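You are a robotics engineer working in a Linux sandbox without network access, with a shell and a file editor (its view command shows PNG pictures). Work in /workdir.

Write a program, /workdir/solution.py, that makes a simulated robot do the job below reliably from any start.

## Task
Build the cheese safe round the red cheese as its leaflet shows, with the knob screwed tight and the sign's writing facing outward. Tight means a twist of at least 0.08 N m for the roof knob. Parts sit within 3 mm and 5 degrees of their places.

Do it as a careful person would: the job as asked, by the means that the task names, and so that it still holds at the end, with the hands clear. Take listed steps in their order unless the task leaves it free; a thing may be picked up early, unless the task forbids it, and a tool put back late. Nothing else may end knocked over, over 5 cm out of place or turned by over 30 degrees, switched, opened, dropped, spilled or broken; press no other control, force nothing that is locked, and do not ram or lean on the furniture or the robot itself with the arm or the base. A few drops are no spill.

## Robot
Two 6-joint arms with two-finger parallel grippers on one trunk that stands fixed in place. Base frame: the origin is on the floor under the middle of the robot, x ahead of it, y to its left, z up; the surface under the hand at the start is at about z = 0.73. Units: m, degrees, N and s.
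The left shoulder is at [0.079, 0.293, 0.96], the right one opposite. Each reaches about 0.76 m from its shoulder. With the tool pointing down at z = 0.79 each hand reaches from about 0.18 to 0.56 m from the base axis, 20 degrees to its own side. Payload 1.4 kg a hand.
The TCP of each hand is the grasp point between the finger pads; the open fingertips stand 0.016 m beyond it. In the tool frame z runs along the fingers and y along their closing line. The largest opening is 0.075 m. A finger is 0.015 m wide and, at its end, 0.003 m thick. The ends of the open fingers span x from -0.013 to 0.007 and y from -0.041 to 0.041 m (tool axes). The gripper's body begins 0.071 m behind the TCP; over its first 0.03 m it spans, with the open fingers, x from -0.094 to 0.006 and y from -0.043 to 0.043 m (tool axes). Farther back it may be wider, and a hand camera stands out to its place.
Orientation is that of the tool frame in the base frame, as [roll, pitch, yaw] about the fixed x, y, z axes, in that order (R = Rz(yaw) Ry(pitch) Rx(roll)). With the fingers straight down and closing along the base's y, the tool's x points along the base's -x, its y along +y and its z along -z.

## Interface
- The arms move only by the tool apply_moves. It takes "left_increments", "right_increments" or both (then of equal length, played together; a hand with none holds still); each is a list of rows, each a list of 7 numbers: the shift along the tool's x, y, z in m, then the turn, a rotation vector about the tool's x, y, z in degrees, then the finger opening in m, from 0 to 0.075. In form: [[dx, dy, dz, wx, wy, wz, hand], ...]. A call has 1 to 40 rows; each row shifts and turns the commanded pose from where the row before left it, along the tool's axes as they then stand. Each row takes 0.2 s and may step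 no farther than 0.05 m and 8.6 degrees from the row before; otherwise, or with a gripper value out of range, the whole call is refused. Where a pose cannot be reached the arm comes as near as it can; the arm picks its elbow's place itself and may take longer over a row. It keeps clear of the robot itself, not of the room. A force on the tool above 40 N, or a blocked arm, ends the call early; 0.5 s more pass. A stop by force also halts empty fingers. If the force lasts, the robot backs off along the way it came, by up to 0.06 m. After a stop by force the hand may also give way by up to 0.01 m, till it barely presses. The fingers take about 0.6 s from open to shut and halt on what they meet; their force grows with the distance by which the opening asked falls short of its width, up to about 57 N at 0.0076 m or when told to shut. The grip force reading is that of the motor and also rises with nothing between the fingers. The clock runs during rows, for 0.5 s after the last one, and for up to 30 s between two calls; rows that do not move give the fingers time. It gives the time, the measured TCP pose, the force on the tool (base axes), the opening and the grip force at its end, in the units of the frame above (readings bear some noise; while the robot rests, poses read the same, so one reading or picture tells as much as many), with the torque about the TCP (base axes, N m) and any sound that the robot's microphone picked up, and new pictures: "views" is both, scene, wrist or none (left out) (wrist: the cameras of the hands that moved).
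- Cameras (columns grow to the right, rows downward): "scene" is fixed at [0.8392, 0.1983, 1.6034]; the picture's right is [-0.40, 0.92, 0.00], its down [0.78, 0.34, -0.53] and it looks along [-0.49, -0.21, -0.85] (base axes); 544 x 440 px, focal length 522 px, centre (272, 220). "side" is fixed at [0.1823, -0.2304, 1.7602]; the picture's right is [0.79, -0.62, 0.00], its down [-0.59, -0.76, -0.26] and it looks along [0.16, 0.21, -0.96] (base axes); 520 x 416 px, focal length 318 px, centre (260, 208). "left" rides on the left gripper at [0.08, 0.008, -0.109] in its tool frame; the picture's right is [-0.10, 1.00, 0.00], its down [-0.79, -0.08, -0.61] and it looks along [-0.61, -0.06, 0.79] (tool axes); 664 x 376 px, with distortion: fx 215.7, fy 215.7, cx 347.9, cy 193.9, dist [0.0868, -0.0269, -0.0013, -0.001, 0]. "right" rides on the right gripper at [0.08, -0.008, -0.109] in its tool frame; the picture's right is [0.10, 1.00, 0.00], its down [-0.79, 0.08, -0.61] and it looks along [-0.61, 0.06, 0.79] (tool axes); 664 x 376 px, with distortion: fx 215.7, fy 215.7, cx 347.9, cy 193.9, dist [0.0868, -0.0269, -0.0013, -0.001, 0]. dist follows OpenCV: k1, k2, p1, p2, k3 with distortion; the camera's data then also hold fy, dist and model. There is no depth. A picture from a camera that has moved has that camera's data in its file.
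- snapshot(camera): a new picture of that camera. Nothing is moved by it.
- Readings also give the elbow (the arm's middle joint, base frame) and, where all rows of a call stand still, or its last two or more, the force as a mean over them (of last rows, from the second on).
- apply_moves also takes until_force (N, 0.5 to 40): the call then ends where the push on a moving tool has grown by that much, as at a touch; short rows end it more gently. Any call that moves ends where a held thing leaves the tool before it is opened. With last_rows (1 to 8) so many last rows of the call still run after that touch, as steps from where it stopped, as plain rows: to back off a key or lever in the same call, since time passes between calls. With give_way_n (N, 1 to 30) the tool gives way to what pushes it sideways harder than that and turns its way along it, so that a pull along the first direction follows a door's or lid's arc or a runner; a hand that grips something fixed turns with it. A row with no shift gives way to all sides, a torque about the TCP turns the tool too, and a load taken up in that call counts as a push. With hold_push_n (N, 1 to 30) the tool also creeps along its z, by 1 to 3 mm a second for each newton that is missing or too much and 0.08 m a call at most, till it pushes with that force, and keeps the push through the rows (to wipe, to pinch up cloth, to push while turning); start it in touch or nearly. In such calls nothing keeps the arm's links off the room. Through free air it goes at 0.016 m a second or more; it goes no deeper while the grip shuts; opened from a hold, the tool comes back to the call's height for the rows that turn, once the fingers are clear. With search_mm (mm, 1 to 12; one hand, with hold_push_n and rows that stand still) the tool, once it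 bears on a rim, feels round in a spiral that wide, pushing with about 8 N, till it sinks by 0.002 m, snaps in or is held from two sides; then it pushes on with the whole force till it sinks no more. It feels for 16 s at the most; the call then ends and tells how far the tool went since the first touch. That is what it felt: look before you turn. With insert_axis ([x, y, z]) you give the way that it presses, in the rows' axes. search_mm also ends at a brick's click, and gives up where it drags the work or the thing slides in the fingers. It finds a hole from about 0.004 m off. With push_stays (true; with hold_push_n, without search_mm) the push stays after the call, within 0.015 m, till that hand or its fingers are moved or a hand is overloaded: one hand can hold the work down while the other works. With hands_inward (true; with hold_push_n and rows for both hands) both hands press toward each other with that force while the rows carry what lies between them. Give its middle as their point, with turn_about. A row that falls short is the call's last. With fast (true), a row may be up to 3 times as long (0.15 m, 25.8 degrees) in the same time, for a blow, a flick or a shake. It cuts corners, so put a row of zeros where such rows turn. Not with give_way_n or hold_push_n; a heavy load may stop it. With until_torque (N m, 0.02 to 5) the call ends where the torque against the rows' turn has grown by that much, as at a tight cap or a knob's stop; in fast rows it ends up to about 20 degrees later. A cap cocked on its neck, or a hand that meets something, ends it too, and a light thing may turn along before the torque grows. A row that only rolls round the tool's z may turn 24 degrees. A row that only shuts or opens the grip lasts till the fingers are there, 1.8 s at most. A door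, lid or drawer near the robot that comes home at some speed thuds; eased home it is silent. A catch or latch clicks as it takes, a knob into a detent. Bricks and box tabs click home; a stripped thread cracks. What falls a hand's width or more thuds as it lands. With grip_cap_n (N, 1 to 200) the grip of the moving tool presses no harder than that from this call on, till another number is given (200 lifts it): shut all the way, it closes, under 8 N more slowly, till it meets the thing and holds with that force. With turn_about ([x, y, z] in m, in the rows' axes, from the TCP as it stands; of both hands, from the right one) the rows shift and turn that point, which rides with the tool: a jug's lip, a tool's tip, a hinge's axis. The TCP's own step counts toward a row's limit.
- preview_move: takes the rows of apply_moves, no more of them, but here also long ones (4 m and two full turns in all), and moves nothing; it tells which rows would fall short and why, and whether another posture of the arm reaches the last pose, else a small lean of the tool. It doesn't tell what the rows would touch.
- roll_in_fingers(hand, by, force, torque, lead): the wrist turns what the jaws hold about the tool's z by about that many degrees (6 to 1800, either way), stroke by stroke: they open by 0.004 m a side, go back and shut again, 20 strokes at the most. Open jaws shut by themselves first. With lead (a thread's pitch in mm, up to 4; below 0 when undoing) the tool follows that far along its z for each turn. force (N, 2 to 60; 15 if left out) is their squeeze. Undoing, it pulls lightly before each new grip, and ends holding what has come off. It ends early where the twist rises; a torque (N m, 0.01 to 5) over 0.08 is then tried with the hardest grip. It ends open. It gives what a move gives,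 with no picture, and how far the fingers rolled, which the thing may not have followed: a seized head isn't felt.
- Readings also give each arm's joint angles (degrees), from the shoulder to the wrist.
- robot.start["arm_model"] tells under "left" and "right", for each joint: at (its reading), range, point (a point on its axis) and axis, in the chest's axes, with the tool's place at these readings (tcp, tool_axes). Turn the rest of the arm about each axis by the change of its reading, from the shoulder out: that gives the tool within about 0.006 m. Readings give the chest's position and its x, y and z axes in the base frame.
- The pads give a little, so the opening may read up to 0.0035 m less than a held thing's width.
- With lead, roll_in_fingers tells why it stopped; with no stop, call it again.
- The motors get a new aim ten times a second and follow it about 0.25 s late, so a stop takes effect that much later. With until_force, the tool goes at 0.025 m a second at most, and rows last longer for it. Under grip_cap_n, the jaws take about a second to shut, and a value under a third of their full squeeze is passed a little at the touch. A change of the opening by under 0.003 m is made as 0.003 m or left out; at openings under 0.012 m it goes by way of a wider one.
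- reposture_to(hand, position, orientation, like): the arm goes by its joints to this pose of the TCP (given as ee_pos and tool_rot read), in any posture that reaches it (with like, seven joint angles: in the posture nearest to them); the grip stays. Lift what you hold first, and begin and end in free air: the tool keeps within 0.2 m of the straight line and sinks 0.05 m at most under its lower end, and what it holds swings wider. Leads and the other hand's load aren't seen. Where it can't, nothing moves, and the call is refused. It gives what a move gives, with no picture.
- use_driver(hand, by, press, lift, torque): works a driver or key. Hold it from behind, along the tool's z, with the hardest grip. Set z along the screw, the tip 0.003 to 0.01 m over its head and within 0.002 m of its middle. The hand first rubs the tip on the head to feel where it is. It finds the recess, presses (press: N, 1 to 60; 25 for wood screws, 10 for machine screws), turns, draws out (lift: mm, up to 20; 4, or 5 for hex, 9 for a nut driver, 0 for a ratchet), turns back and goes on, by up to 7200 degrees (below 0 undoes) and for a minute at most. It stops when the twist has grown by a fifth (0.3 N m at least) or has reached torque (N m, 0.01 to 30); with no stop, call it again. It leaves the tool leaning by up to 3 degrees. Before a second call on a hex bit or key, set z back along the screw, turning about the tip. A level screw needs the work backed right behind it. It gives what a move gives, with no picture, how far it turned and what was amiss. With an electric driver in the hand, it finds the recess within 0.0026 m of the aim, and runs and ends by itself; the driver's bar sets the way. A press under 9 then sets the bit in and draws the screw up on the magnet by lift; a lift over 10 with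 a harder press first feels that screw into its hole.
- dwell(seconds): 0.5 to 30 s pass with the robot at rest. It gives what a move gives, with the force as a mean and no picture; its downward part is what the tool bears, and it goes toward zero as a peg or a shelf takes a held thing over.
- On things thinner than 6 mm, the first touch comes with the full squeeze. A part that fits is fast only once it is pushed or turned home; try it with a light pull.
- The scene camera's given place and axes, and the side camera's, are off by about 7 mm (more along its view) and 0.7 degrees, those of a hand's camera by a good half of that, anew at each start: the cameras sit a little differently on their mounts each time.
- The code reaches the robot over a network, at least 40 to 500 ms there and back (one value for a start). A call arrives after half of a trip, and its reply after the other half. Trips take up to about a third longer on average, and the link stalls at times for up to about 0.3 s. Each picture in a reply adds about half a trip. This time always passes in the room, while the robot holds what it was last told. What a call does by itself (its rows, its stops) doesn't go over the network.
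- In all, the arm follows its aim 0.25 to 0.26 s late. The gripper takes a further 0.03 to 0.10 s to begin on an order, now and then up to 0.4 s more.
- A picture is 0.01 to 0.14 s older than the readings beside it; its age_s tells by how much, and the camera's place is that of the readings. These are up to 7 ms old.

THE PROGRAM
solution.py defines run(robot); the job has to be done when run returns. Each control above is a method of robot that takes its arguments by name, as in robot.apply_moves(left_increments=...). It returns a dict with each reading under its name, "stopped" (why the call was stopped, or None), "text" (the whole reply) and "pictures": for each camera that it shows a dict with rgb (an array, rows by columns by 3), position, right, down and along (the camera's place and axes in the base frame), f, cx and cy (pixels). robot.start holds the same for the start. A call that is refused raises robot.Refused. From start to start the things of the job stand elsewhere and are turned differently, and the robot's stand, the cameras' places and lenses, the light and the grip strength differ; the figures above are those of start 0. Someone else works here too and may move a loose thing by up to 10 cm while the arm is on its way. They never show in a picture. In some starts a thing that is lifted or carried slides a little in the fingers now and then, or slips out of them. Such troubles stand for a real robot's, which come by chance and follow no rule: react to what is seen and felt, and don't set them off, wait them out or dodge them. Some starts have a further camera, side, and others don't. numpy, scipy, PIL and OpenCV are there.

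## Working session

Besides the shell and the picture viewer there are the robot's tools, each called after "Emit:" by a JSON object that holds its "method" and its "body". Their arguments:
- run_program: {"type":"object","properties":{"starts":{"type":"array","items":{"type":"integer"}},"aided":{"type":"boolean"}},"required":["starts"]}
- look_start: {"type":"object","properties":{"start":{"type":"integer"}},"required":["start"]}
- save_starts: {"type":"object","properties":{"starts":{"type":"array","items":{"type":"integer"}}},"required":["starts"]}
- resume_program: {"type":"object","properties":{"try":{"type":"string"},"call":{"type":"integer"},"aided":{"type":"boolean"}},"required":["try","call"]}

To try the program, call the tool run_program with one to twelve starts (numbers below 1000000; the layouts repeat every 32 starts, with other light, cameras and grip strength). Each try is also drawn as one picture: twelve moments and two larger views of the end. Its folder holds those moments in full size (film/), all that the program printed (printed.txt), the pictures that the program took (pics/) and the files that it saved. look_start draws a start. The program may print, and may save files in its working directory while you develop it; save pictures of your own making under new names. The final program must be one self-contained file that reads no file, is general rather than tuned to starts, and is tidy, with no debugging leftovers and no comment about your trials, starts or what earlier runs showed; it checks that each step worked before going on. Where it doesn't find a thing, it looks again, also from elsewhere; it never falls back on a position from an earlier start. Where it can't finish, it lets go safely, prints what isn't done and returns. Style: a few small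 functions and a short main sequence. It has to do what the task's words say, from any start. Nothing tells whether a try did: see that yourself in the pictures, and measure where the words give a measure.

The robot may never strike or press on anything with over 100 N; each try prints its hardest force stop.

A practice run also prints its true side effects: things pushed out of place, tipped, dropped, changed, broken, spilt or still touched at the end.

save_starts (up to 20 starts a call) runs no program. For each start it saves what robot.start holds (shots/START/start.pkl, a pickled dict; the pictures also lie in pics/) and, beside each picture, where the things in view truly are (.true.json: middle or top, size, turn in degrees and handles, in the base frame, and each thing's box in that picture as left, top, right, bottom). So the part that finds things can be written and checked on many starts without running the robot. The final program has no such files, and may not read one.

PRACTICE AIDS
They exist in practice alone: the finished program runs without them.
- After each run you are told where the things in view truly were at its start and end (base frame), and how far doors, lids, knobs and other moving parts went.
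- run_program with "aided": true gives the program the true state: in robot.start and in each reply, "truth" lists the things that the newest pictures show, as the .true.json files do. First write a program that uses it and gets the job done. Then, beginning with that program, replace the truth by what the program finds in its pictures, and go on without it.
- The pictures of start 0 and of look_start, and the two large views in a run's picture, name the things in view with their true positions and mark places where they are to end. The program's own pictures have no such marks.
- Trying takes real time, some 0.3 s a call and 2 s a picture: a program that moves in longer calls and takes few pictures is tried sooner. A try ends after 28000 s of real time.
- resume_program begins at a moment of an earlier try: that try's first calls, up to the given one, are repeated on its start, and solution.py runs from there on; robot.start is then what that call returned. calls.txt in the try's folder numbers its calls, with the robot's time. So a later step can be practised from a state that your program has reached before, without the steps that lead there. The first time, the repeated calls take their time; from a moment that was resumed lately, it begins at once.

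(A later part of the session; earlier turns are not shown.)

```bash
cd /workdir; cat src/c_vision.py src/d_arm.py
```

```text
# ---------------------------------------------------------------- pictures

def tint(rgb):
    """Redness, yellowness and brightness, as logarithms."""
    log = np.log(rgb + 12)
    return np.stack([log[..., 0] - log[..., 1], log[..., 1] - log[..., 2], log.mean(-1)], -1)


class View:
    """A hand camera's picture, with the camera's pose in the board frame."""

    def __init__(self, picture, camera):
        self.rgb, self.camera = np.asarray(picture['rgb'], np.float32), camera
        self.f, self.lens = picture['f'], picture['dist']
        self.centre = np.array([picture['cx'], picture['cy']]) - .4

    def project(self, points):
        x, y = np.moveaxis(points[..., :2] / np.maximum(points[..., 2:], .1), -1, 0)
        k1, k2, p1, p2 = self.lens[:4]
        r = np.minimum(x * x + y * y, 3)
        gain = 1 + k1 * r + k2 * r * r + 2 * p1 * y + 2 * p2 * x
        return np.stack([x * gain + p2 * r, y * gain + p1 * r], -1) * self.f + self.centre

    def pixels(self, points):
        return self.project(apply(inv(self.camera), points))

    def rays(self, pixels):
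        ways = np.concatenate([(pixels - self.centre) / self.f, np.ones_like(pixels[..., :1])], -1)
        for _ in range(8):
            ways[..., :2] += (pixels - self.project(ways)) / self.f * .9
        return unit(ways) @ self.camera[:3, :3].T

    def shows(self, pixels):
        size = np.array(self.rgb.shape[1::-1])
        return ((pixels > 3) & (pixels < size - 4)).all(-1) & (norm(pixels - self.centre, axis=-1) < 1.6 * self.f)


def sample(image, pixels):
    return cv2.remap(image, pixels.astype(np.float32), None, cv2.INTER_LINEAR, borderMode=cv2.BORDER_REPLICATE)


def edge_points(view, solids, T, spacing):
    """Points and directions, in the board frame, along the outlines and creases that face the camera."""
    eye = apply(inv(T), view.camera[:3, 3])
    ends = []
    for solid in solids:
        a, b, f, g = solid.edges.T
        front = solid.normals @ eye > solid.offsets
        seen = (front[f] != front[g]) | (front[f] & solid.creased & ((solid.normals[f] * solid.normals[g]).sum(1) < .6))
        ends.append(np.hstack([solid.corners[a[seen]], solid.corners[b[seen]]]))
    a, b = np.hsplit(np.vstack(ends), 2)
    lengths = np.minimum(norm(b - a, axis=1) / norm((a + b) / 2 - eye, axis=1) * view.f / spacing, 60)
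    marks = np.arange(.5, lengths.sum())
    i = np.searchsorted(np.cumsum(lengths), marks)
    share = (np.cumsum(lengths)[i] - marks) / lengths[i]
    return apply(T, a[i] + share[:, None] * (b - a)[i]), unit(b - a)[i] @ T[:3, :3].T


class Edges:
    """The clearly visible edge points of the tracked shapes, and the picture's edges across each of them."""

    def __init__(self, view, tracked, others, spacing):
        points, ways = map(np.vstack, zip(*[edge_points(view, *shape, spacing) for shape in tracked]))
        keep = view.shows(view.pixels(points))
        points, ways = points[keep], ways[keep]
        pixels, eye = view.pixels(points), view.camera[:3, 3]
        along, far = view.pixels(points + ways * .1) - pixels, norm(points - eye, axis=1)
        across = unit(along) @ [[0, 1], [-1, 0]]
        probes = pixels + np.array([-2.2, -.4, .4, 2.2])[:, None, None] * across
        depth, which, normal, colour = [a.reshape(4, len(points), *a.shape[1:])
                                        for a in cast(tracked + others, eye, view.rays(probes.reshape(-1, 2)))]
        steps = norm(np.diff(tint(colour), axis=0), axis=-1)
        same = (abs(np.diff(normal, axis=0)).sum(-1) < .6) & (abs(np.diff(colour, axis=0)).sum(-1) < 25) | (steps < .2 * steps[1])
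        grazing = 1 / np.clip(3 * abs((normal[1:3] * unit(points - eye)).sum(-1)), .4, 1)
        own = (abs(depth[1:3] - far) < 4 * grazing) & (which[1:3] < len(tracked))
        keep = same[0] & ~same[1] & same[2] & own.any(0) & (depth.min(0) > .93 * far) & (depth[1:3] > far - 3 * grazing).all(0)
        keep &= norm(along, axis=1) > .025 * view.f / far
        self.view, self.points, self.pixels, self.across = view, points[keep], pixels[keep], across[keep]
        self.contrast = (tint(colour[3]) - tint(colour[0]))[keep]
        self.slack = ([.1, .14, .35] + .35 * abs(self.contrast) + .08 * abs(self.contrast[:, :1])) \
            * np.where((which >= 0).all(0)[keep, None], 1, [3, 3, 2.5])

    def shifts(self, move):
        return ((self.view.pixels(apply(move, self.points)) - self.pixels) * self.across).sum(1)

    def scan(self, reach):
        """Where brightness or colour steps lie within reach (pixels), and how like the expected step each one is."""
        offsets = np.arange(-reach - 3, reach + 3.1, .5)
        line = self.pixels[:, None] + offsets[:, None] * self.across[:, None]
        along = (self.across @ [[0, 1], [-1, 0]])[:, None]
        rgb = gaussian_filter1d(sum(sample(self.view.rgb, line + k * along) for k in (-1, 0, 1)) / 3, 1.2, axis=1)
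        contrast = tint(rgb[:, 9:-1]) - tint(rgb[:, 1:-9])
        like = np.exp(-.5 * (((contrast - self.contrast[:, None]) / self.slack[:, None]) ** 2).sum(-1))
        steep = norm(rgb[:, 5:-3] - rgb[:, 3:-5], axis=-1)
        before, here, after = steep[:, :-2], steep[:, 1:-1], steep[:, 2:]
        peak = np.clip(.25 * (before - after) / np.minimum(before - 2 * here + after, -1e-6), -.5, .5)
        score = (here >= before) * (here > after) * like * here ** 2 / (here ** 2 + 36) * self.view.shows(line[:, 5:-5])
        return offsets[5:-5] + .12 * np.sign(contrast[..., 2]) + peak, score


def nearest_edges(found, score, expected, width):
    """For each point, how far the likeliest edge lies from where it is expected, and its weight."""
    weights = score * np.exp(-.5 * ((found - expected[:, None]) / width) ** 2)
    best = np.arange(len(weights)), weights.argmax(1)
    return found[best] - expected, weights[best]


def likeliest_step(J, score, reach):
    """The step, in standard deviations, at which most points meet a likely edge."""
    def merit(steps, stage):
        width = max(reach / 5 * .7 ** stage, .8)
        soft = np.minimum(gaussian_filter1d(score, 2 * width, axis=1, mode='constant') * 5 * width, 1)
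        columns = np.clip(np.rint((steps @ J.T + reach + .5) * 2).astype(int), 0, soft.shape[1] - 1)
        return soft[np.arange(len(J)), columns].mean(1) - .003 * (steps ** 2).sum(1)
    return best_of(merit, J.shape[1], 5, 1200)


def best_of(score, size, stages, count):
    """Maximises score(steps, stage) by drawing ever closer round the best steps."""
    draw = np.random.default_rng(0)
    best, middle, shape = np.zeros(size), np.zeros(size), np.eye(size)
    for stage in range(stages):
        steps = np.vstack([best, middle + draw.standard_normal((count, size)) @ shape.T])
        top = steps[np.argsort(-score(steps, stage))[:40]]
        best, middle = top[0], (top[0] + top.mean(0)) / 2
        shape = np.linalg.cholesky(np.atleast_2d(np.cov(top.T)) * 1.4 + 1e-6 * np.eye(size))
    return best


class Fit:
    """Moves the tracked shapes, by a twist in the given frame, till their edges lie on those in the pictures.

    doubt is the twist's covariance, or its six standard deviations. Gives the twist, the move in the
    board frame, the information that the pictures hold on the twist, and the mean match (0 to 1).
    """

    def __init__(self, views, tracked, others, frame, doubt, spacing=4):
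        root = np.diag(doubt) if np.ndim(doubt) == 1 else np.linalg.cholesky(doubt)
        back = inv(frame)
        x, self.match, self.count, self.information = np.zeros(6), 0, 0, np.zeros((6, 6))

        def move(x):
            return frame @ twist(root @ x) @ back
        for stage, widths in enumerate(((3, 2.5, 2), (2, 1.5, 1.2, 1), (1, 1, 1))):
            shapes, undo = [(solids, move(x) @ T) for solids, T in tracked], inv(move(x))
            edges = [e for e in (Edges(view, shapes, others, spacing) for view in views) if len(e.points) >= 10]
            if not edges:
                self.match = 0
                break
            J = slope(lambda y: np.concatenate([e.shifts(move(y) @ undo) for e in edges]), x, [1e-3] * 6)
            reach = int(np.clip(2.5 * np.percentile(norm(J, axis=1), 80), 4, (30, 6, 4)[stage]))
            found, score = map(np.vstack, zip(*[e.scan(reach) for e in edges]))
            step = likeliest_step(J, score, reach) if stage == 0 and reach > 4 else np.zeros(6)
            for width in widths:
                miss, weights = nearest_edges(found, score, J @ step, width)
                self.match, self.count = np.minimum(weights / .4, 1).mean(), len(weights)
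                weights = 2 * weights / (1 + (2 * miss / width) ** 2)
                H = J.T @ (weights[:, None] * J)
                step = step + np.linalg.solve(H + np.eye(6), J.T @ (weights * miss) - x - step)
            x = x + step
            self.information = inv(root).T @ H @ inv(root)
        self.twist, self.move, self.surprise = root @ x, move(x), norm(x)

# ---------------------------------------------------------------- arms

class Arm:
    """One arm with a running estimate of its errors: where the board lies from its foot (6), the offsets
    of its joints (6), their play (6), their sag under gravity (6) and the camera's seat on the hand (6)."""

    BOARD, OFFSET, PLAY, SAG, SEAT = [slice(k, k + 6) for k in range(0, 30, 6)]
    STIFFNESS = np.array([80, 80, 80, 10, 10, 10]) * 1000
    BORNE = np.triu(np.tile([0, 12.7, 9.8, 4.4, 3.9, 7.4], (6, 1)))
    PLAY_SIZE = np.radians([.12, .08, .08, .12, .12, .2])
    BALLS, RADII = np.array([[90, 0, -121], [-40, 0, -180], [-32, 0, -48]]), np.array([32, 48, 76])

    def __init__(self, robot, side):
        self.robot, self.side, self.held = robot, side, None
        self.sign = 1 if side == 'left' else -1
        model, used = robot.start['arm_model'][side], [0, 1, 3, 4, 5, 6]
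        chest = np.array(robot.start['chest position']) * 1000
        self.zero, self.limits = np.radians(model['at'])[used], np.radians(model['range'])[used]
        self.limits[2, 0] = np.radians(23)
        self.axes, self.pivots = unit(np.array(model['axis'])[used]), np.array(model['point'])[used] * 1000 + chest
        spins = np.cross(np.eye(3), self.axes[:, None])
        self.screws = np.pad(np.concatenate([spins, -spins @ self.pivots[..., None]], 2), ((0, 0), (0, 1), (0, 0)))
        self.home = pose(Rotation.from_matrix(np.transpose(model['tool_axes'])).as_matrix(),
                         np.array(model['tcp']) * 1000 + chest)
        along = unit(np.array([-.6091, -.0597 * self.sign, .7909]))
        down = unit(np.cross(along, [-.0985 * self.sign, .995, 0]))
        self.mount = pose(np.c_[np.cross(down, along), down, along], [80.1, 8 * self.sign, -109.2])
        self.board = at(500, -30, 730)
        self.errors = np.zeros(30)
        self.errors[self.SAG] = np.radians([0, .06, .1, .4, .2, 0])
        self.doubt = np.diag(np.r_[spread([60, 80, 6], [1, 1, 5]), np.radians([1, 1.5, 1.5, 2.5, 2, 3.5]), self.PLAY_SIZE,
                                   np.radians([.001, .03, .05, .2, .15, .001]), spread([2.5, 2.5, 4], .25)] ** 2)
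        self.q = self.zero
        self.take(robot.start)
        self.command, self.in_step, self.opening = self.reading, True, 75

    def take(self, reply):
        """Takes in a reply's readings; the play is forgotten as the joints move."""
        self.reply, side = reply, self.side
        self.reading = pose(Rotation.from_euler('xyz', reply[side + '_tool_rot'], degrees=True).as_matrix(),
                            np.array(reply[side + '_ee_pos']) * 1000)
        self.width, self.force = reply[side + '_grip_width'] * 1000, np.array(reply[side + '_contact_force'])
        q = self.settle(self.chain, self.reading, np.radians(reply[side + '_joint angles'])[[0, 1, 3, 4, 5, 6]])
        kept = np.ones(30)
        kept[self.PLAY] = .9 * np.exp(-abs(q - self.q) / .2)
        self.errors, self.doubt, self.q = self.errors * kept, self.doubt * np.outer(kept, kept), q
        self.doubt[self.PLAY, self.PLAY] += np.diag((1 - kept[self.PLAY] ** 2) * self.PLAY_SIZE ** 2)
        if self.held:
            self.held.pose = self.tool() @ self.held.grip

    def chain(self, q):
        """The tool's pose at these joint angles, its Jacobian and the joints' places."""
        angles = (q - self.zero)[:, None, None]
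        turns = np.eye(4) + np.sin(angles) * self.screws + (1 - np.cos(angles)) * self.screws @ self.screws
        links = np.array(list(accumulate(turns, np.matmul)))
        axes, pivots = (links[:, :3, :3] @ np.stack([self.axes, self.pivots], -1)).transpose(2, 0, 1)
        T, pivots = links[-1] @ self.home, pivots + links[:, :3, 3]
        return T, np.hstack([cross(axes, T[:3, 3] - pivots), axes]).T, pivots

    def true_chain(self, q, errors=None):
        """As chain, with the errors put in and in the board frame."""
        e = self.errors if errors is None else errors
        T, J, p = self.chain(q)
        middles = np.array([p[0], (p[1] + p[2]) / 2, (p[2] + p[3]) / 2, p[3], p[4], p[5] + 40 * T[:3, 2]])
        levers = (self.BORNE[..., None] * (middles - p[:, None])).sum(1)
        torque = (cross(levers, DOWN / 1000) * J[3:].T).sum(1)
        T, J, p = self.chain(q + e[self.OFFSET] + e[self.PLAY] + e[self.SAG] * torque)
        back = inv(self.board @ twist(e[self.BOARD]))
        return back @ T, (back[:3, :3] @ J.reshape(2, 3, 6)).reshape(6, 6), apply(back, p)

    @staticmethod
    def settle(chain, goal, q):
        """Joint angles near q at which chain gives the goal, or None."""
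        scale = spread(1, 300 * 57.3)
        for _ in range(30):
            T, J, _ = chain(q)
            miss, J = gap(T, goal) * scale, J * scale[:, None]
            if abs(miss).max() < .01:
                return q
            step = np.linalg.solve(J.T @ J + 4 * np.eye(6), J.T @ miss)
            q = q + step * min(1, .4 / abs(step).max())
        return None

    def margin(self, q):
        """The least of the joints' margins (degrees) and of the room (mm) between the hand and the trunk's beam."""
        x, _, z = apply(self.chain(q)[0], self.BALLS).T
        beam = np.hypot(np.maximum(x - 143, 0), np.maximum(abs(z - 822) - 26, 0)) - self.RADII
        return min(np.degrees(np.minimum(q - self.limits[:, 0], self.limits[:, 1] - q).min()), beam.min())

    def joints_for(self, goal, margin=1):
        """Joint angles that truly put the tool at the goal, with this margin to spare, or None."""
        to = (self.board @ goal)[:2, 3] - self.pivots[0, :2]
        bearing = -self.sign * np.arctan2(to[1], to[0])
        q = self.settle(self.true_chain, goal, np.r_[bearing, np.radians([35, 80, 45, 90, 0])])
        return q if q is not None and self.margin(q) > margin else None

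    def ease(self, goal):
        """The margin with the tool at the goal; below 0 out of reach."""
        q = self.joints_for(goal, 0)
        return -1 if q is None else self.margin(q)

    def within_reach(self, goal):
        """The goal, leaned, turned and drawn toward the shoulder as far as needed to reach it, or None."""
        out = unit((goal[:3, 3] - self.shoulder()) * [1, 1, 0])
        way = gap(goal, aim(goal[:3, 3] - 90 * out, np.degrees(np.arctan2(out[1], out[0])), 60))
        eased = (nudged(goal, way * k / 16) for k in range(17))
        return next((T for T in eased if self.joints_for(T, 2) is not None), None)

    def shoulder(self):
        return self.true_chain(self.q)[2][1]

    def tool(self):
        return self.true_chain(self.q)[0]

    def camera(self, errors=None):
        e = self.errors if errors is None else errors
        return self.true_chain(self.q, e)[0] @ self.mount @ twist(e[self.SEAT])

    def aimed(self):
        """Where the command would truly put the tool."""
        q = self.settle(self.chain, self.command, self.q)
        return self.true_chain(q - self.bend(q))[0]

    def bend(self, q, force=(0, 0, 0), point=(0, 0, 0)):
        """How far the soft joints must be commanded beyond q to bear the load and push with this force at that point."""
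        T, J, _ = self.true_chain(q)
        wrench = np.r_[force, np.cross(point - T[:3, 3], force)]
        if self.held:
            lifting = [0, 0, self.held.weight]
            wrench = wrench + np.r_[lifting, np.cross(T[:3, :3] @ self.held.grip[:3, 3], lifting)]
        return J.T @ wrench / self.STIFFNESS

    def shape(self):
        return hand_shape(round(self.width, 1)), self.tool()

    def expect(self, place):
        """How a twist of place(errors) depends on the errors, and that twist's covariance."""
        back = inv(place(self.errors))
        J = slope(lambda e: untwist(back @ place(e)), self.errors, [1e-5] * 30)
        return J, J @ self.doubt @ J.T

    def learn(self, place, seen, information):
        """Kalman step: place(errors) was seen to be this pose."""
        errors, noise = self.errors, inv(information + np.diag(spread(300, 90) ** -2)) + np.diag(spread(.1, .03) ** 2)
        for _ in range(3):
            J = slope(lambda e: untwist(inv(seen) @ place(e)), errors, [1e-5] * 30)
            gain = self.doubt @ J.T @ inv(J @ self.doubt @ J.T + noise)
            errors = self.errors + gain @ (J @ (errors - self.errors) - untwist(inv(seen) @ place(errors)))
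        doubt = self.doubt - gain @ J @ self.doubt
        self.errors, self.doubt = errors, (doubt + doubt.T) / 2
        if self.held:
            self.held.pose = self.tool() @ self.held.grip

    def play(self, commands, **options):
        """Runs through commanded poses, 0.2 s each."""
        commands = [T for start, end in zip([self.command] + commands, commands) for T in line(start, end, 45, 8.3)]
        for first in range(0, len(commands), 40):
            rows = []
            for T in commands[first:first + 40]:
                step = untwist(inv(self.command) @ T)
                shift, turn = step[:3].round(1), np.degrees(step[3:]).round(2)
                rows.append([*(shift / 1000).tolist(), *turn.tolist(), float(self.opening) / 1000])
                self.command = self.command @ twist(np.r_[shift, np.radians(turn)])
            self.take(self.robot.apply_moves(**{self.side + '_increments': rows}, **options))
            stop = self.reply['stopped'] or 'out of reach' in self.reply['text'] and 'the %s arm fell short' % self.side
            if stop:
                self.command, self.in_step = self.reading, False
            if self.held and self.width < self.held.width / 2:
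                raise Failed('the %s slipped from the fingers' % self.held.name)
            if stop:
                raise Stopped(stop)

    def route(self, goals, pace):
        """Commanded poses from goal to goal, evenly in the joints, about pace mm apart."""
        commands, q = [], self.settle(self.chain, self.command, self.q)
        for goal in goals:
            end = self.joints_for(goal, 0)
            if end is None:
                raise Failed('the %s arm cannot reach' % self.side)
            end = end + self.bend(end)
            way = gap(self.chain(q)[0], self.chain(end)[0])
            count = int(max(norm(way[:3]) / pace, np.degrees(max(norm(way[3:]), abs(end - q).max())) / min(6, pace / 2))) + 1
            commands += [self.chain(q + (end - q) * k / count)[0] for k in range(1, count + 1)]
            q = end
        return commands

    def move(self, *goals, pace=25, **options):
        self.play(self.route(goals, pace), **options)

    def slide(self, goal, pace=8, **options):
        """Moves in a straight line."""
        start = self.aimed()
        way = gap(start, goal)
        count = int(norm(way[:3]) / 15) + 1
        self.move(*[nudged(start, way * k / count) for k in range(1, count + 1)], pace=pace, **options)

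    def fingers(self, opening, **options):
        self.opening = opening
        self.play([self.command] * 3, **options)

    def shake_out(self, command):
        """Commands that swing ever less round this one, which frees the joints from their friction."""
        q = self.settle(self.chain, command, self.q)
        return [self.chain(q + np.radians([.6, .9, .6, -.7, .8, .8]) * (-.8) ** k)[0] for k in range(8)] + [command]

    def steady(self):
        """Comes to rest at the command, in free air; after a stop this tells where the robot's command lies."""
        self.play(self.shake_out(self.command))
        expected = self.chain(self.q + self.bend(self.q))[0]
        if not self.in_step or norm(gap(self.command, expected)[:3]) > 3:
            self.command, self.in_step = expected, True

    def correct(self, goal):
        """Takes out, in free air, what is left between the tool and the goal."""
        aim_at = nudged(self.aimed(), gap(self.tool(), goal))
        self.play(self.shake_out(self.route([aim_at], 25)[-1]))

    def pressing(self, goal, force=(0, 0, 0), point=(0, 0, 0)):
        """The command under which the tool stays at the goal while it pushes with this force at that point."""
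        q = self.joints_for(goal, -2)
        if q is None:
            raise Failed('the %s arm cannot reach' % self.side)
        return self.chain(np.clip(q + self.bend(q, force, point), *(self.limits + np.radians([1, -1])).T))[0]


def line(start, end, pace, turn=None):
    """Poses from start (left out) to end, at most pace mm and turn degrees apart."""
    way = gap(start, end)
    count = int(max(norm(way[:3]) / pace, np.degrees(norm(way[3:])) / (turn or pace / 2.5))) + 1
    return [nudged(start, way * k / count) for k in range(1, count + 1)]
```

```bash
cd /workdir; cat src/e_bench.py
```

```text
# ---------------------------------------------------------------- looking

WHY = [0]
class Bench:
    """The arms, and what is known of the things on the table."""

    def __init__(self, robot):
        self.robot = robot
        self.left, self.right = self.arms = Arm(robot, 'left'), Arm(robot, 'right')
        self.board, self.base = Part('board', BENCH, at()), Part('base', BASE, at())
        self.posts = [Part('post', POST, at(70, 133 + 58 * k, 28, yaw), .3, sunk=15) for k, yaw in enumerate((180, -90, 0, -90))]
        self.screens = [Part('screen', SCREEN, at(-32 - 46 * k, 252, 13), .2, sunk=17) for k in range(4)]
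        self.roof = Part('roof', ROOF, at(30, -218, 21.4), 1.8)
        self.sign = Part('sign', SIGN, at(-175, 117, 12), .3, sunk=10)
        self.dish = Part('dish', DISH, weight=.6, wobble=3, slack=2.4)
        self.cheese = Part('cheese', CHEESE, weight=1, squeeze=4.5, wobble=8, slack=2)
        self.knob = Part('knob', KNOB, weight=.1, squeeze=20, rests=[at(), tipped(69)])
        self.parts = [self.board, self.base, self.dish, self.cheese, *self.posts, *self.screens, self.roof, self.knob, self.sign]
        self.safe = [self.base]

    def other(self, arm):
        return self.right if arm is self.left else self.left

    def nearest(self, part):
        """The arms, that with the nearer shoulder first."""
        return sorted(self.arms, key=lambda arm: norm(arm.shoulder() - part.pose[:3, 3]))

    def shapes(self, test=lambda part: True):
        return [(part.solids, part.pose) for part in self.parts if part.pose is not None and test(part)]

    def hands(self):
        return [arm.shape() for arm in self.arms]

    def all_but(self, *parts):
        return self.hands() + self.shapes(lambda p: p not in parts)

    def picture(self, arm):
        return View(self.robot.snapshot(camera=arm.side)['pictures'][arm.side], arm.camera())

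    def look(self, arm, view=None):
        """Takes a picture and finds the camera's true pose in it from the landmarks."""
        view = view or self.picture(arm)
        marks, others = self.shapes(lambda p: p.landmark), self.shapes(lambda p: not p.landmark) + self.hands()
        doubt = arm.expect(arm.camera)[1] + np.diag(spread(.7, .2) ** 2)
        fit = Fit([view], marks, others, view.camera, doubt * 2)
        view.located = fit.match > .3 and fit.count > 60
        if view.located:
            arm.learn(arm.camera, view.camera @ inv(twist(fit.twist)), fit.information)
        view.camera = arm.camera()
        return view

    def seat_camera(self, arm, view):
        """Finds from the fingers' outline how the camera sits on the hand."""
        def seat(errors):
            return arm.mount @ twist(errors[arm.SEAT])
        view.camera = arm.camera()
        fit = Fit([view], [arm.shape()], [], view.camera, arm.expect(seat)[1] + np.diag(spread(.5, .05) ** 2), 3)
        if fit.match > .35:
            arm.learn(seat, seat(arm.errors) @ inv(twist(fit.twist)), fit.information / 4)
        view.camera = arm.camera()

    def find_board(self, arm):
        """Roughly, by its green; then by its edges. Tells whether it was found."""
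        view = self.picture(arm)
        self.seat_camera(arm, view)
        colour = tint(cv2.blur(view.rgb, (3, 3)))
        green = np.where((colour[..., 0] < -.06) & (colour[..., 1] > .08), 1, -1).astype(np.float32)
        grid = np.mgrid[:len(green):4, :green.shape[1]:4][::-1].transpose(1, 2, 0).astype(float)
        hidden = cast(self.hands(), view.camera[:3, 3], view.rays(grid.reshape(-1, 2)))[1].reshape(grid.shape[:2]) >= 0
        green *= cv2.resize((~hidden & view.shows(grid)).astype(np.float32), green.shape[::-1])
        spots = np.mgrid[-255:165:12, -380:400:12, 10:11].reshape(3, -1).T
        seen = cast(self.shapes(), view.camera[:3, 3], unit(spots - view.camera[:3, 3]))[3]
        expected = np.where(seen[:, 1] > seen[:, 0], 1, -.6)
        local, root = apply(inv(view.camera), spots), np.linalg.cholesky(arm.expect(arm.camera)[1])

        def score(steps, stage):
            twists = steps @ root.T
            points = (local - twists[:, None, :3]) @ Rotation.from_rotvec(twists[:, 3:]).as_matrix()
            soft = cv2.GaussianBlur(green, (0, 0), 1 + 10 * .7 ** stage)
            values = cv2.remap(soft, view.project(points).astype(np.float32), None, cv2.INTER_LINEAR)
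            return (values * expected).mean(1) - .001 * (steps ** 2).sum(1)
        view.camera = view.camera @ twist(root @ best_of(score, 6, 12, 500))
        pivot = pose(place=(-50, 0, 10))
        fit = Fit([view], self.shapes(), [(arm.shape()[0], view.camera @ inv(arm.camera()) @ arm.tool())], pivot, spread(5, 1.5))
        if fit.match > .42 and fit.count > 200:
            arm.learn(arm.camera, inv(fit.move) @ view.camera, np.diag(spread(1.5, .3) ** -2))
            view.camera = arm.camera()
            return self.look(arm, view).located
        return False

    def patches(self, view, part):
        """The likeliest places on the table where the picture shows the part's colour, each with its strength."""
        spots = np.mgrid[-260:140:3, -480:480:3, 0:1][..., 0].transpose(1, 2, 0) + [0, 0, 10 + .6 * np.ptp(part.corners, axis=0).min()]
        pixels, eye, own = view.pixels(spots), view.camera[:3, 3], tint(part.solids[0].colour)
        _, which, _, known = [a.reshape(*spots.shape[:2], -1) for a in cast(self.all_but(part), eye, unit(spots.reshape(-1, 3) - eye))]
        seen, colour = view.shows(pixels) & ~np.isin(which[..., 0], (0, 1)), tint(sample(view.rgb, pixels))
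        board = colour[seen & (known == GREEN).all(-1)]
        if len(board) < 100:
            return
        miss = (colour - np.median(board, 0) - .85 * (own - tint(np.array(GREEN)))) / [.05 + .2 * own[0], .06, .4]
        like = np.exp(-.5 * (miss ** 2).sum(-1)) * seen * (norm((tint(known) - own)[..., :2], axis=-1) > .1)
        size = max(solid.radius for solid in part.solids) / 6
        blobs = cv2.GaussianBlur(like, (0, 0), size) - cv2.GaussianBlur(like, (0, 0), 3 * size)
        for _ in range(3):
            k = np.unravel_index(blobs.argmax(), blobs.shape)
            if blobs[k] > .15:
                yield spots[k], blobs[k]
            blobs[norm(spots - spots[k], axis=-1) < 12 * size] = 0

    def supports(self, part, x, y):
        """The heights of what lies under this place or just beside it."""
        scene = self.shapes(lambda p: p is not part)
        return {round(500 - cast(scene, np.array([x + d, y + d, 500]), DOWN[None])[0].clip(0, 500)[0]) for d in (-6, 6)}

    def guesses(self, view, part):
        """Poses in which the part may lie where the picture shows its colour, each with a bonus."""
        turns = [at(yaw=yaw) @ rest for rest in part.rests for yaw in range(0, 360 if tilt(rest) else 1, 30)]
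        for spot, strength in self.patches(view, part):
            for z in self.supports(part, *spot[:2]):
                for turn in turns:
                    yield part.resting(turn, *spot[:2], z), strength - .04 * (tilt(turn) > 0)

    def search(self, view, part, hints):
        """Searches the picture for a part, at these poses and wherever its colour shows. Tells whether it was found."""
        best, most, others = None, .8, self.all_but(part)
        doubt = spread([7, 7, .4 * part.wobble], [part.wobble, part.wobble, 12])
        for guess, bonus in [(T, .3) for T in hints] + list(self.guesses(view, part)):
            fit = Fit([view], [(part.solids, guess)], others, at(*apply(guess, part.middle)), doubt, 2)
            merit = fit.match * fit.count / (fit.count + 12) + bonus
            if merit > most:
                best, most = fit.move @ guess, merit
        part.pose = best
        log('search', part.name, 'merit %.2f' % most, best is not None and (best[:3, 3], tilt(best), off(part)))
        return best is not None

    def refit(self, view, parts, doubt, least=.3, shifts=((0, 0),)):
        """Fits parts that move as one to a picture, from each of these shifts on. Gives the best fit, or None."""
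        frame = at(*apply(parts[0].pose, parts[0].middle))
        fits = [(Fit([view], [(p.solids, T @ p.pose) for p in parts], self.all_but(*parts), T @ frame, doubt, 2.5), T)
                for T in (at(*shift) for shift in shifts)]
        fit, T = max(fits, key=lambda pair: pair[0].match * pair[0].count)
        if fit.match < least:
            return None
        for part in parts:
            part.pose = fit.move @ T @ part.pose
        return fit

    def sees(self, view, part):
        """Tells whether the part is still about where it was, and notes where exactly."""
        doubt = spread([1, 1, .3], .5) if part.landmark else spread([4, 4, 3], [part.wobble, part.wobble, 5])
        return self.refit(view, [part], doubt, .45) is not None

    def follow(self, views, arm):
        """Fits what the arm holds to pictures, also where it has slid down or turned in the fingers."""
        part, tool = arm.held, arm.tool()
        upright, sinking, turning = at(*tool[:3, 3]), spread([.8, .8, 2.5], .6), spread([3, .7, 3], [.7, 5, 1])
        guesses = [(drop, upright, sinking) for drop in (0, 5, 11, 18)] + [(drop, tool, turning) for drop in (0, 8)]
        best, found = None, None
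        for drop, frame, doubt in guesses:
            guess = raised(part.pose, -drop)
            fit = Fit(views, [(part.solids, guess)], self.all_but(part), frame, doubt, 2.5)
            if best is None or (fit.match > max(best.match + .02, .55) and fit.match * fit.count > 1.05 * best.match * best.count):
                best, found = fit, fit.move @ guess
        if best.match > .4 and best.count > 30:
            part.pose, part.grip = found, inv(tool) @ found
        return best.match

    def watch(self, arm):
        """Brings the poses of the safe and of what the arm holds up to date. Tells whether a camera saw the safe."""
        own = self.look(arm)
        seen = self.refit(own, self.safe, flat(.7, .3))
        side = self.look(self.other(arm))
        fit = Fit([side], self.shapes(lambda p: p in self.safe), self.all_but(*self.safe), self.base.pose, spread(1, .3), 2.5)
        side.camera = inv(fit.move) @ side.camera
        self.follow([own, side] if fit.match > .3 else [own], arm)
        return max(fit.match, seen.match if seen else 0) > .38

    def room(self, arm, tool, opening=None, but=()):
        """How clear the hand, with what it holds, would be of the things on the table."""
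        ours = [(hand_shape(round(arm.width if opening is None else opening)), tool)]
        if arm.held:
            ours.append((arm.held.solids, tool @ arm.held.grip))
        return clearance(ours, self.shapes(lambda p: p is not arm.held and p not in but))

    def rooms(self, arm, q):
        """The tool's place over the table, and its room from the things, from the other hand and from the arm's limits."""
        tool, opening = arm.true_chain(q)[0], round(arm.width if arm.held else arm.opening)
        apart = clearance([(hand_shape(opening), tool)], [self.other(arm).shape()], 65) - 40
        return tool[:2, 3], np.array([self.room(arm, tool, opening), apart, 25 if arm.margin(q) > -1 else -25])

    def ways(self, arm, start, goal):
        """Lists of poses from the start to the goal: direct, then ever higher, then with the fingers drawn back first."""
        yield [goal]
        for back in (0, 14):
            for height in range(100, 310, 30):
                up, down = ([T] * (back > 0) + [arm.within_reach(raised(T, z - T[2, 3])) for z in np.arange(height, T[2, 3] + 10, -30)[::-1]]
                            for T in (start @ at(z=-back), goal @ at(z=-back)))
                if up or down:
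                    yield [T for T in up + up[-1:] + down[-1:] + down[::-1] if T is not None and arm.ease(T) > 0] + [goal]

    def spare(self, arm, commands, ends, floor):
        """The least room along the commands beyond what is needed, which grows with the distance from the ends."""
        q, least = arm.q, 0
        for A, B in zip([arm.command] + commands, commands):
            for command in line(A, B, 12):
                q = arm.settle(arm.chain, command, q)
                place, room = self.rooms(arm, q)
                needed = np.min([there - 2.5 + .3 * norm(place - end) for end, there in ends], 0).clip(max=[18, 0, 0])
                if (room - needed).min() < least: WHY[0] = place, room, needed
                least = min(least, (room - needed).min(), 0 if (room > needed.clip(max=4)).all() else floor)
                if least <= floor:
                    return least
        return least

    def travel(self, arm, goal):
        """Goes to the goal by the first way that is well clear of the things, the other hand and the trunk."""
        end = None if goal is None else arm.joints_for(goal, 0)
        if end is None:
            raise Failed('the %s arm cannot reach' % arm.side)
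        ends = [self.rooms(arm, q) for q in (arm.settle(arm.chain, arm.command, arm.q), end + arm.bend(end))]
        best, most = None, -14
        for way in self.ways(arm, arm.aimed(), goal):
            commands = arm.route(way, 32)
            spare = self.spare(arm, commands, ends, most)
            if spare > most:
                best, most = commands, spare; why = WHY[0]
            if most >= 0:
                break
        log('travel', arm.side, 'spare %.1f' % most, best and len(best), best and most < 0 and why)
        if best is None:
            raise Failed('no clear way for the %s arm' % arm.side)
        arm.play(best)
```

```bash
cd /workdir; cat src/f_hands.py
```

```text
# ---------------------------------------------------------------- handling

SPIRAL = np.array([(np.cos(2.4 * k) * k ** .5, np.sin(2.4 * k) * k ** .5) for k in range(15)]) * 1.1
DEEP = 10
VIEWPOINTS = [(-190, -260), (-190, 130), (-190, -60), (-60, 190), (-60, -330), (-170, 300), (-40, -100), (-170, -400)]
ROUND = range(0, 360, 30)


def stand_by(bench, arm, *busy):
    """Puts the arm aside of these poses of the other hand, where its camera sees the safe."""
    x, y = bench.base.pose[:2, 3]
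    aside = max([225] + [arm.sign * (T[1, 3] - y) + 215 for T in busy])
    goal = arm.within_reach(aim((x - 40, y + arm.sign * aside, 160), -30 * arm.sign, 35))
    if goal is None or norm(gap(arm.tool(), goal)[:3]) > 35:
        bench.travel(arm, goal)
    if arm.opening:
        arm.fingers(0)


def views(bench):
    """Pictures from where the hands are, then from elsewhere."""
    yield from map(bench.look, bench.arms)
    for x, y in VIEWPOINTS:
        arm = bench.left if y > 0 else bench.right
        goal = arm.within_reach(aim((x, y, 210), 0, 5))
        if goal is not None:
            if norm(gap(bench.other(arm).tool(), goal)[:2]) < 220:
                stand_by(bench, bench.other(arm), goal)
            arm.opening = 75
            bench.travel(arm, goal)
            yield bench.look(arm)


def locate(bench, part):
    """Finds a part, be it where it was last seen, where it was taken from or anywhere else."""
    hints = [T for T in (part.pose, part.source) if T is not None]
    part.pose, part.landmark = None, False
    if not any(bench.search(view, part, hints) for view in views(bench)):
        raise Failed('the %s is not found' % part.name)


def find_safe(bench):
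    """Finds the safe again, wherever it may have been pushed."""
    shifts = [(x, y) for x in (0, -20, 20, -45, 45) for y in (0, -20, 20, -45, 45)]
    for part in bench.safe:
        part.landmark = False
    for view in views(bench):
        fit = bench.refit(view, bench.safe, flat(6, 4), .5, shifts)
        if fit and fit.count > 200:
            break
    else:
        raise Failed('the base is not found')
    for part in bench.safe:
        part.landmark = True
    log('base', show(gap(at(), bench.base.pose)), truth('base'))


def best_grip(bench, arms, part, grips, seats, opening, rise):
    """The arm (rather the first), the tool pose in the part's frame and the seat that are easiest to reach and most clear."""
    known = {}

    def merit(arm, T, rise):
        key = arm.side, rise, (T.round(2) + 0).tobytes()
        if key not in known:
            ease = min(arm.ease(T), arm.ease(raised(T, rise)))
            room = bench.room(arm, T, opening, [part]) if ease > 6 else -1
            known[key] = min(ease, 16) + 2 * min(room, 10) - .1 * abs(180 - tilt(T)) if room > 1.5 else -99
        return known[key]
    best, least = None, -99
    for arm in arms:
        for grip in grips:
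            here = merit(arm, part.pose @ grip, 40)
            for seat in seats if here > least else ():
                there = merit(arm, seat @ grip, rise)
                both = min(here, there) + .01 * (here + there) - 1e-3 * np.degrees(norm(gap(part.pose, seat)[3:]))
                if both > least and there > -99:
                    best, least = (arm, grip, seat), both
        least += 8 * (best is not None)
    log('grip', part.name, *(best[0].side, best[1][:3, 3].round(), 'lean %.0f' % (180 - tilt(best[1])), 'head %.0f %.0f' % tuple(np.degrees(np.arctan2(-(T @ best[1])[0, 1], (T @ best[1])[1, 1])) for T in (part.pose, best[2])), 'merit %.0f' % (least - 8 * (len(arms) - list(arms).index(best[0])))) if best else ())
    return best


def close_in(bench, arm, goal, within=1.2):
    """Brings the tool to the goal in free air, and checks it in a picture."""
    arm.slide(goal)
    arm.steady()
    view = bench.look(arm)
    if norm(gap(arm.tool(), goal)[:3]) > within:
        arm.correct(goal)
    return view


def pick(bench, arm, part, grip, width):
    """Grips the part, which is that wide, with the tool at this pose in its frame, and lifts it."""
    arm.opening = min(width + 20, 75)
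    for _ in range(3):
        hover = raised(part.pose @ grip, 40)
        bench.travel(arm, hover)
        if not bench.sees(bench.look(arm), part):
            part.landmark = False
            raise Failed('the %s is not where it was' % part.name)
        log('hover', part.name, show(gap(hover, raised(part.pose @ grip, 40))), off(part))
        if norm(gap(hover, part.pose @ grip)[:2]) < 5:
            break
    close_in(bench, arm, part.pose @ grip)
    arm.fingers(0, grip_cap_n=part.squeeze)
    log('gripped', part.name, arm.width)
    if not max(width - 4, 1) < arm.width < width + 4:
        part.landmark = False
        raise Failed('the fingers missed the ' + part.name)
    bench.look(arm)
    arm.held, part.landmark, part.source, part.width = part, False, part.pose, arm.width
    part.grip = inv(arm.tool()) @ part.pose
    arm.slide(raised(arm.aimed(), 35), pace=6)
    bench.follow([bench.look(arm)], arm)


def holding(arm, place, force=0):
    """The command that keeps the held part at this pose while it presses down with that force."""
    return arm.pressing(place @ inv(arm.held.grip), force * DOWN, place[:3, 3])


def sink(arm, mouth, above, below):
    """Lowers the held part from above this pose, step by step, till it stops. Gives how far under the pose that is."""
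    aimed, height, step = raised(mouth, above), np.inf, 10
    top = holding(arm, aimed)
    way, drift = line(arm.command, top, 8) + arm.shake_out(top), np.zeros(2)
    while step > .1:
        start, aimed = aimed, at(*-drift, -step) @ aimed
        arm.play(way + [holding(arm, T) for T in line(start, aimed, 2.6 + step / 5)])
        miss, level = gap(mouth, arm.held.pose), aimed[2, 3] - mouth[2, 3]
        before, height = height, miss[2]
        log('   step', show(miss), 'level %.0f' % level)
        if before - height < .4 * step and height - level > 6:
            break
        way, drift = [], miss[:2].clip(-2.5, 2.5) * (height > 1.5)
        step = min(5 + max(-height - 4, 0) / 2, level + below)
    log('sink', show(miss), 'level %.0f' % level, off(arm.held))
    return -height


def press(arm, place, stir=0):
    """Presses the held part toward this pose, stirring it by that much. Gives how far above the pose it stays."""
    low = raised(place, -3)
    end = holding(arm, low, 3)
    circle = [holding(arm, at(stir * np.cos(a), stir * np.sin(a)) @ low, 3) for a in np.arange(0, 7, 1.2) if stir]
    arm.play(line(arm.command, end, 4) + circle + [end])
    log('press', show(gap(place, arm.held.pose)))
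    return arm.held.pose[2, 3] - place[2, 3]


def feel_rim(arm, mouth):
    """Sets the held part down beside its hole, which tells how far it reaches down from the fingers."""
    sunk = sink(arm, mouth @ at(x=-7), 22, 26)
    arm.held.pose = raised(arm.held.pose, sunk)
    arm.held.grip = inv(arm.tool()) @ arm.held.pose
    log('rim %.1f' % sunk)


def try_seat(arm, home, depth):
    """Lowers the held part toward its home, with a stir unless loose posts guide it. Gives how far above it stays."""
    short = depth - sink(arm, raised(home, depth), 15, depth + 16 if depth else 7)
    if 0 < depth < POST_LENGTH:
        short += press(arm, raised(home, short), 3)
        if 0 < short < depth - 4:
            short = press(arm, home)
    log('tried %.1f' % short, off(arm.held))
    return short


def try_round(bench, arm, host, seat, depth, offsets):
    """Looks, feels for the rim and tries these offsets from the seat. Tells whether the held part went home."""
    arm.play(line(arm.command, holding(arm, raised(host.pose @ seat, depth + 22)), 8))
    arm.steady()
    if not bench.watch(arm) and host is bench.base:
        raise Failed('the base is not where it was')
    if depth >= DEEP:
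        feel_rim(arm, raised(host.pose @ seat, depth))
    for x, y in offsets:
        short = try_seat(arm, host.pose @ at(x, y) @ seat, depth)
        if not depth or short < min(3, depth - 3):
            arm.play(line(arm.command, holding(arm, arm.held.pose, 1), 10))
            return True
        if short < depth - 6:
            break
    return False


def insert(bench, arm, host, seat, depth):
    """Puts the held part down into its seat, which is given in the host's frame and that deep."""
    bench.travel(arm, raised(host.pose @ seat, depth + 23) @ inv(arm.held.grip))
    for offsets in np.split(SPIRAL, 3) * 2:
        with suppress(Stopped):
            if try_round(bench, arm, host, seat, depth, offsets):
                return
    raise Failed('the %s does not go in' % arm.held.name)


def let_go(arm):
    """Opens the fingers and lifts the hand off."""
    arm.held = None
    arm.fingers(min(arm.width + 21, 75))
    rises = [raised(arm.tool(), rise) for rise in (45, 35)]
    goal = next((T for T in rises if arm.ease(T) > 1), arm.within_reach(rises[1]))
    if goal is not None:
        arm.slide(goal)


def check_seated(bench, arm, part, host, seat, depth):
    """Makes sure by a picture that the part is at its seat; one on the base then counts as a piece of the safe."""
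    for view in map(bench.look, (arm, bench.other(arm))):
        bench.refit(view, bench.safe, flat(1, .5))
        part.pose = home = host.pose @ seat
        fit = bench.refit(view, [part], spread(.6, .4) if depth >= DEEP else spread([1.5, 1.5, 3], 1.5), .4)
        log('settled', part.name, fit and fit.match, show(gap(home, part.pose)), off(part))
        if fit:
            break
    if not fit or norm(fit.twist[:2]) > part.slack or abs(fit.twist[2]) > (2.8 if depth else 6) or norm(fit.twist[3:]) > np.radians(4.5):
        raise Failed('the %s is not seated' % part.name)
    part.landmark = True
    if host is bench.base:
        bench.safe.append(part)


def install(bench, part, arms, grips, width, seats, depth=0, host=None):
    """Takes the part to the easiest of the seats, which are that deep and given in the frame of the base or another host."""
    host = host or bench.base
    if not part.landmark:
        locate(bench, part)
    plan = best_grip(bench, arms, part, grips, [host.pose @ seat for seat in seats], min(width + 20, 75), depth + 23)
    if plan is None:
        raise Awkward('no way to hold the ' + part.name)
    arm, grip, home = plan
    seat = inv(host.pose) @ home
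    stand_by(bench, bench.other(arm), part.pose @ grip, home @ grip)
    pick(bench, arm, part, grip, width)
    insert(bench, arm, host, seat, depth)
    let_go(arm)
    check_seated(bench, arm, part, host, seat, depth)


def free_hands(bench):
    """After a mishap: puts back what a hand still holds, and lifts the hands off."""
    for arm in bench.arms:
        if arm.held:
            with suppress(Failed):
                arm.fingers(0)
                arm.slide(arm.within_reach(raised(arm.tool(), 20)))
                arm.steady()
                insert(bench, arm, bench.board, arm.held.source, arm.held.sunk)
        with suppress(Failed):
            let_go(arm)
            arm.steady()
```

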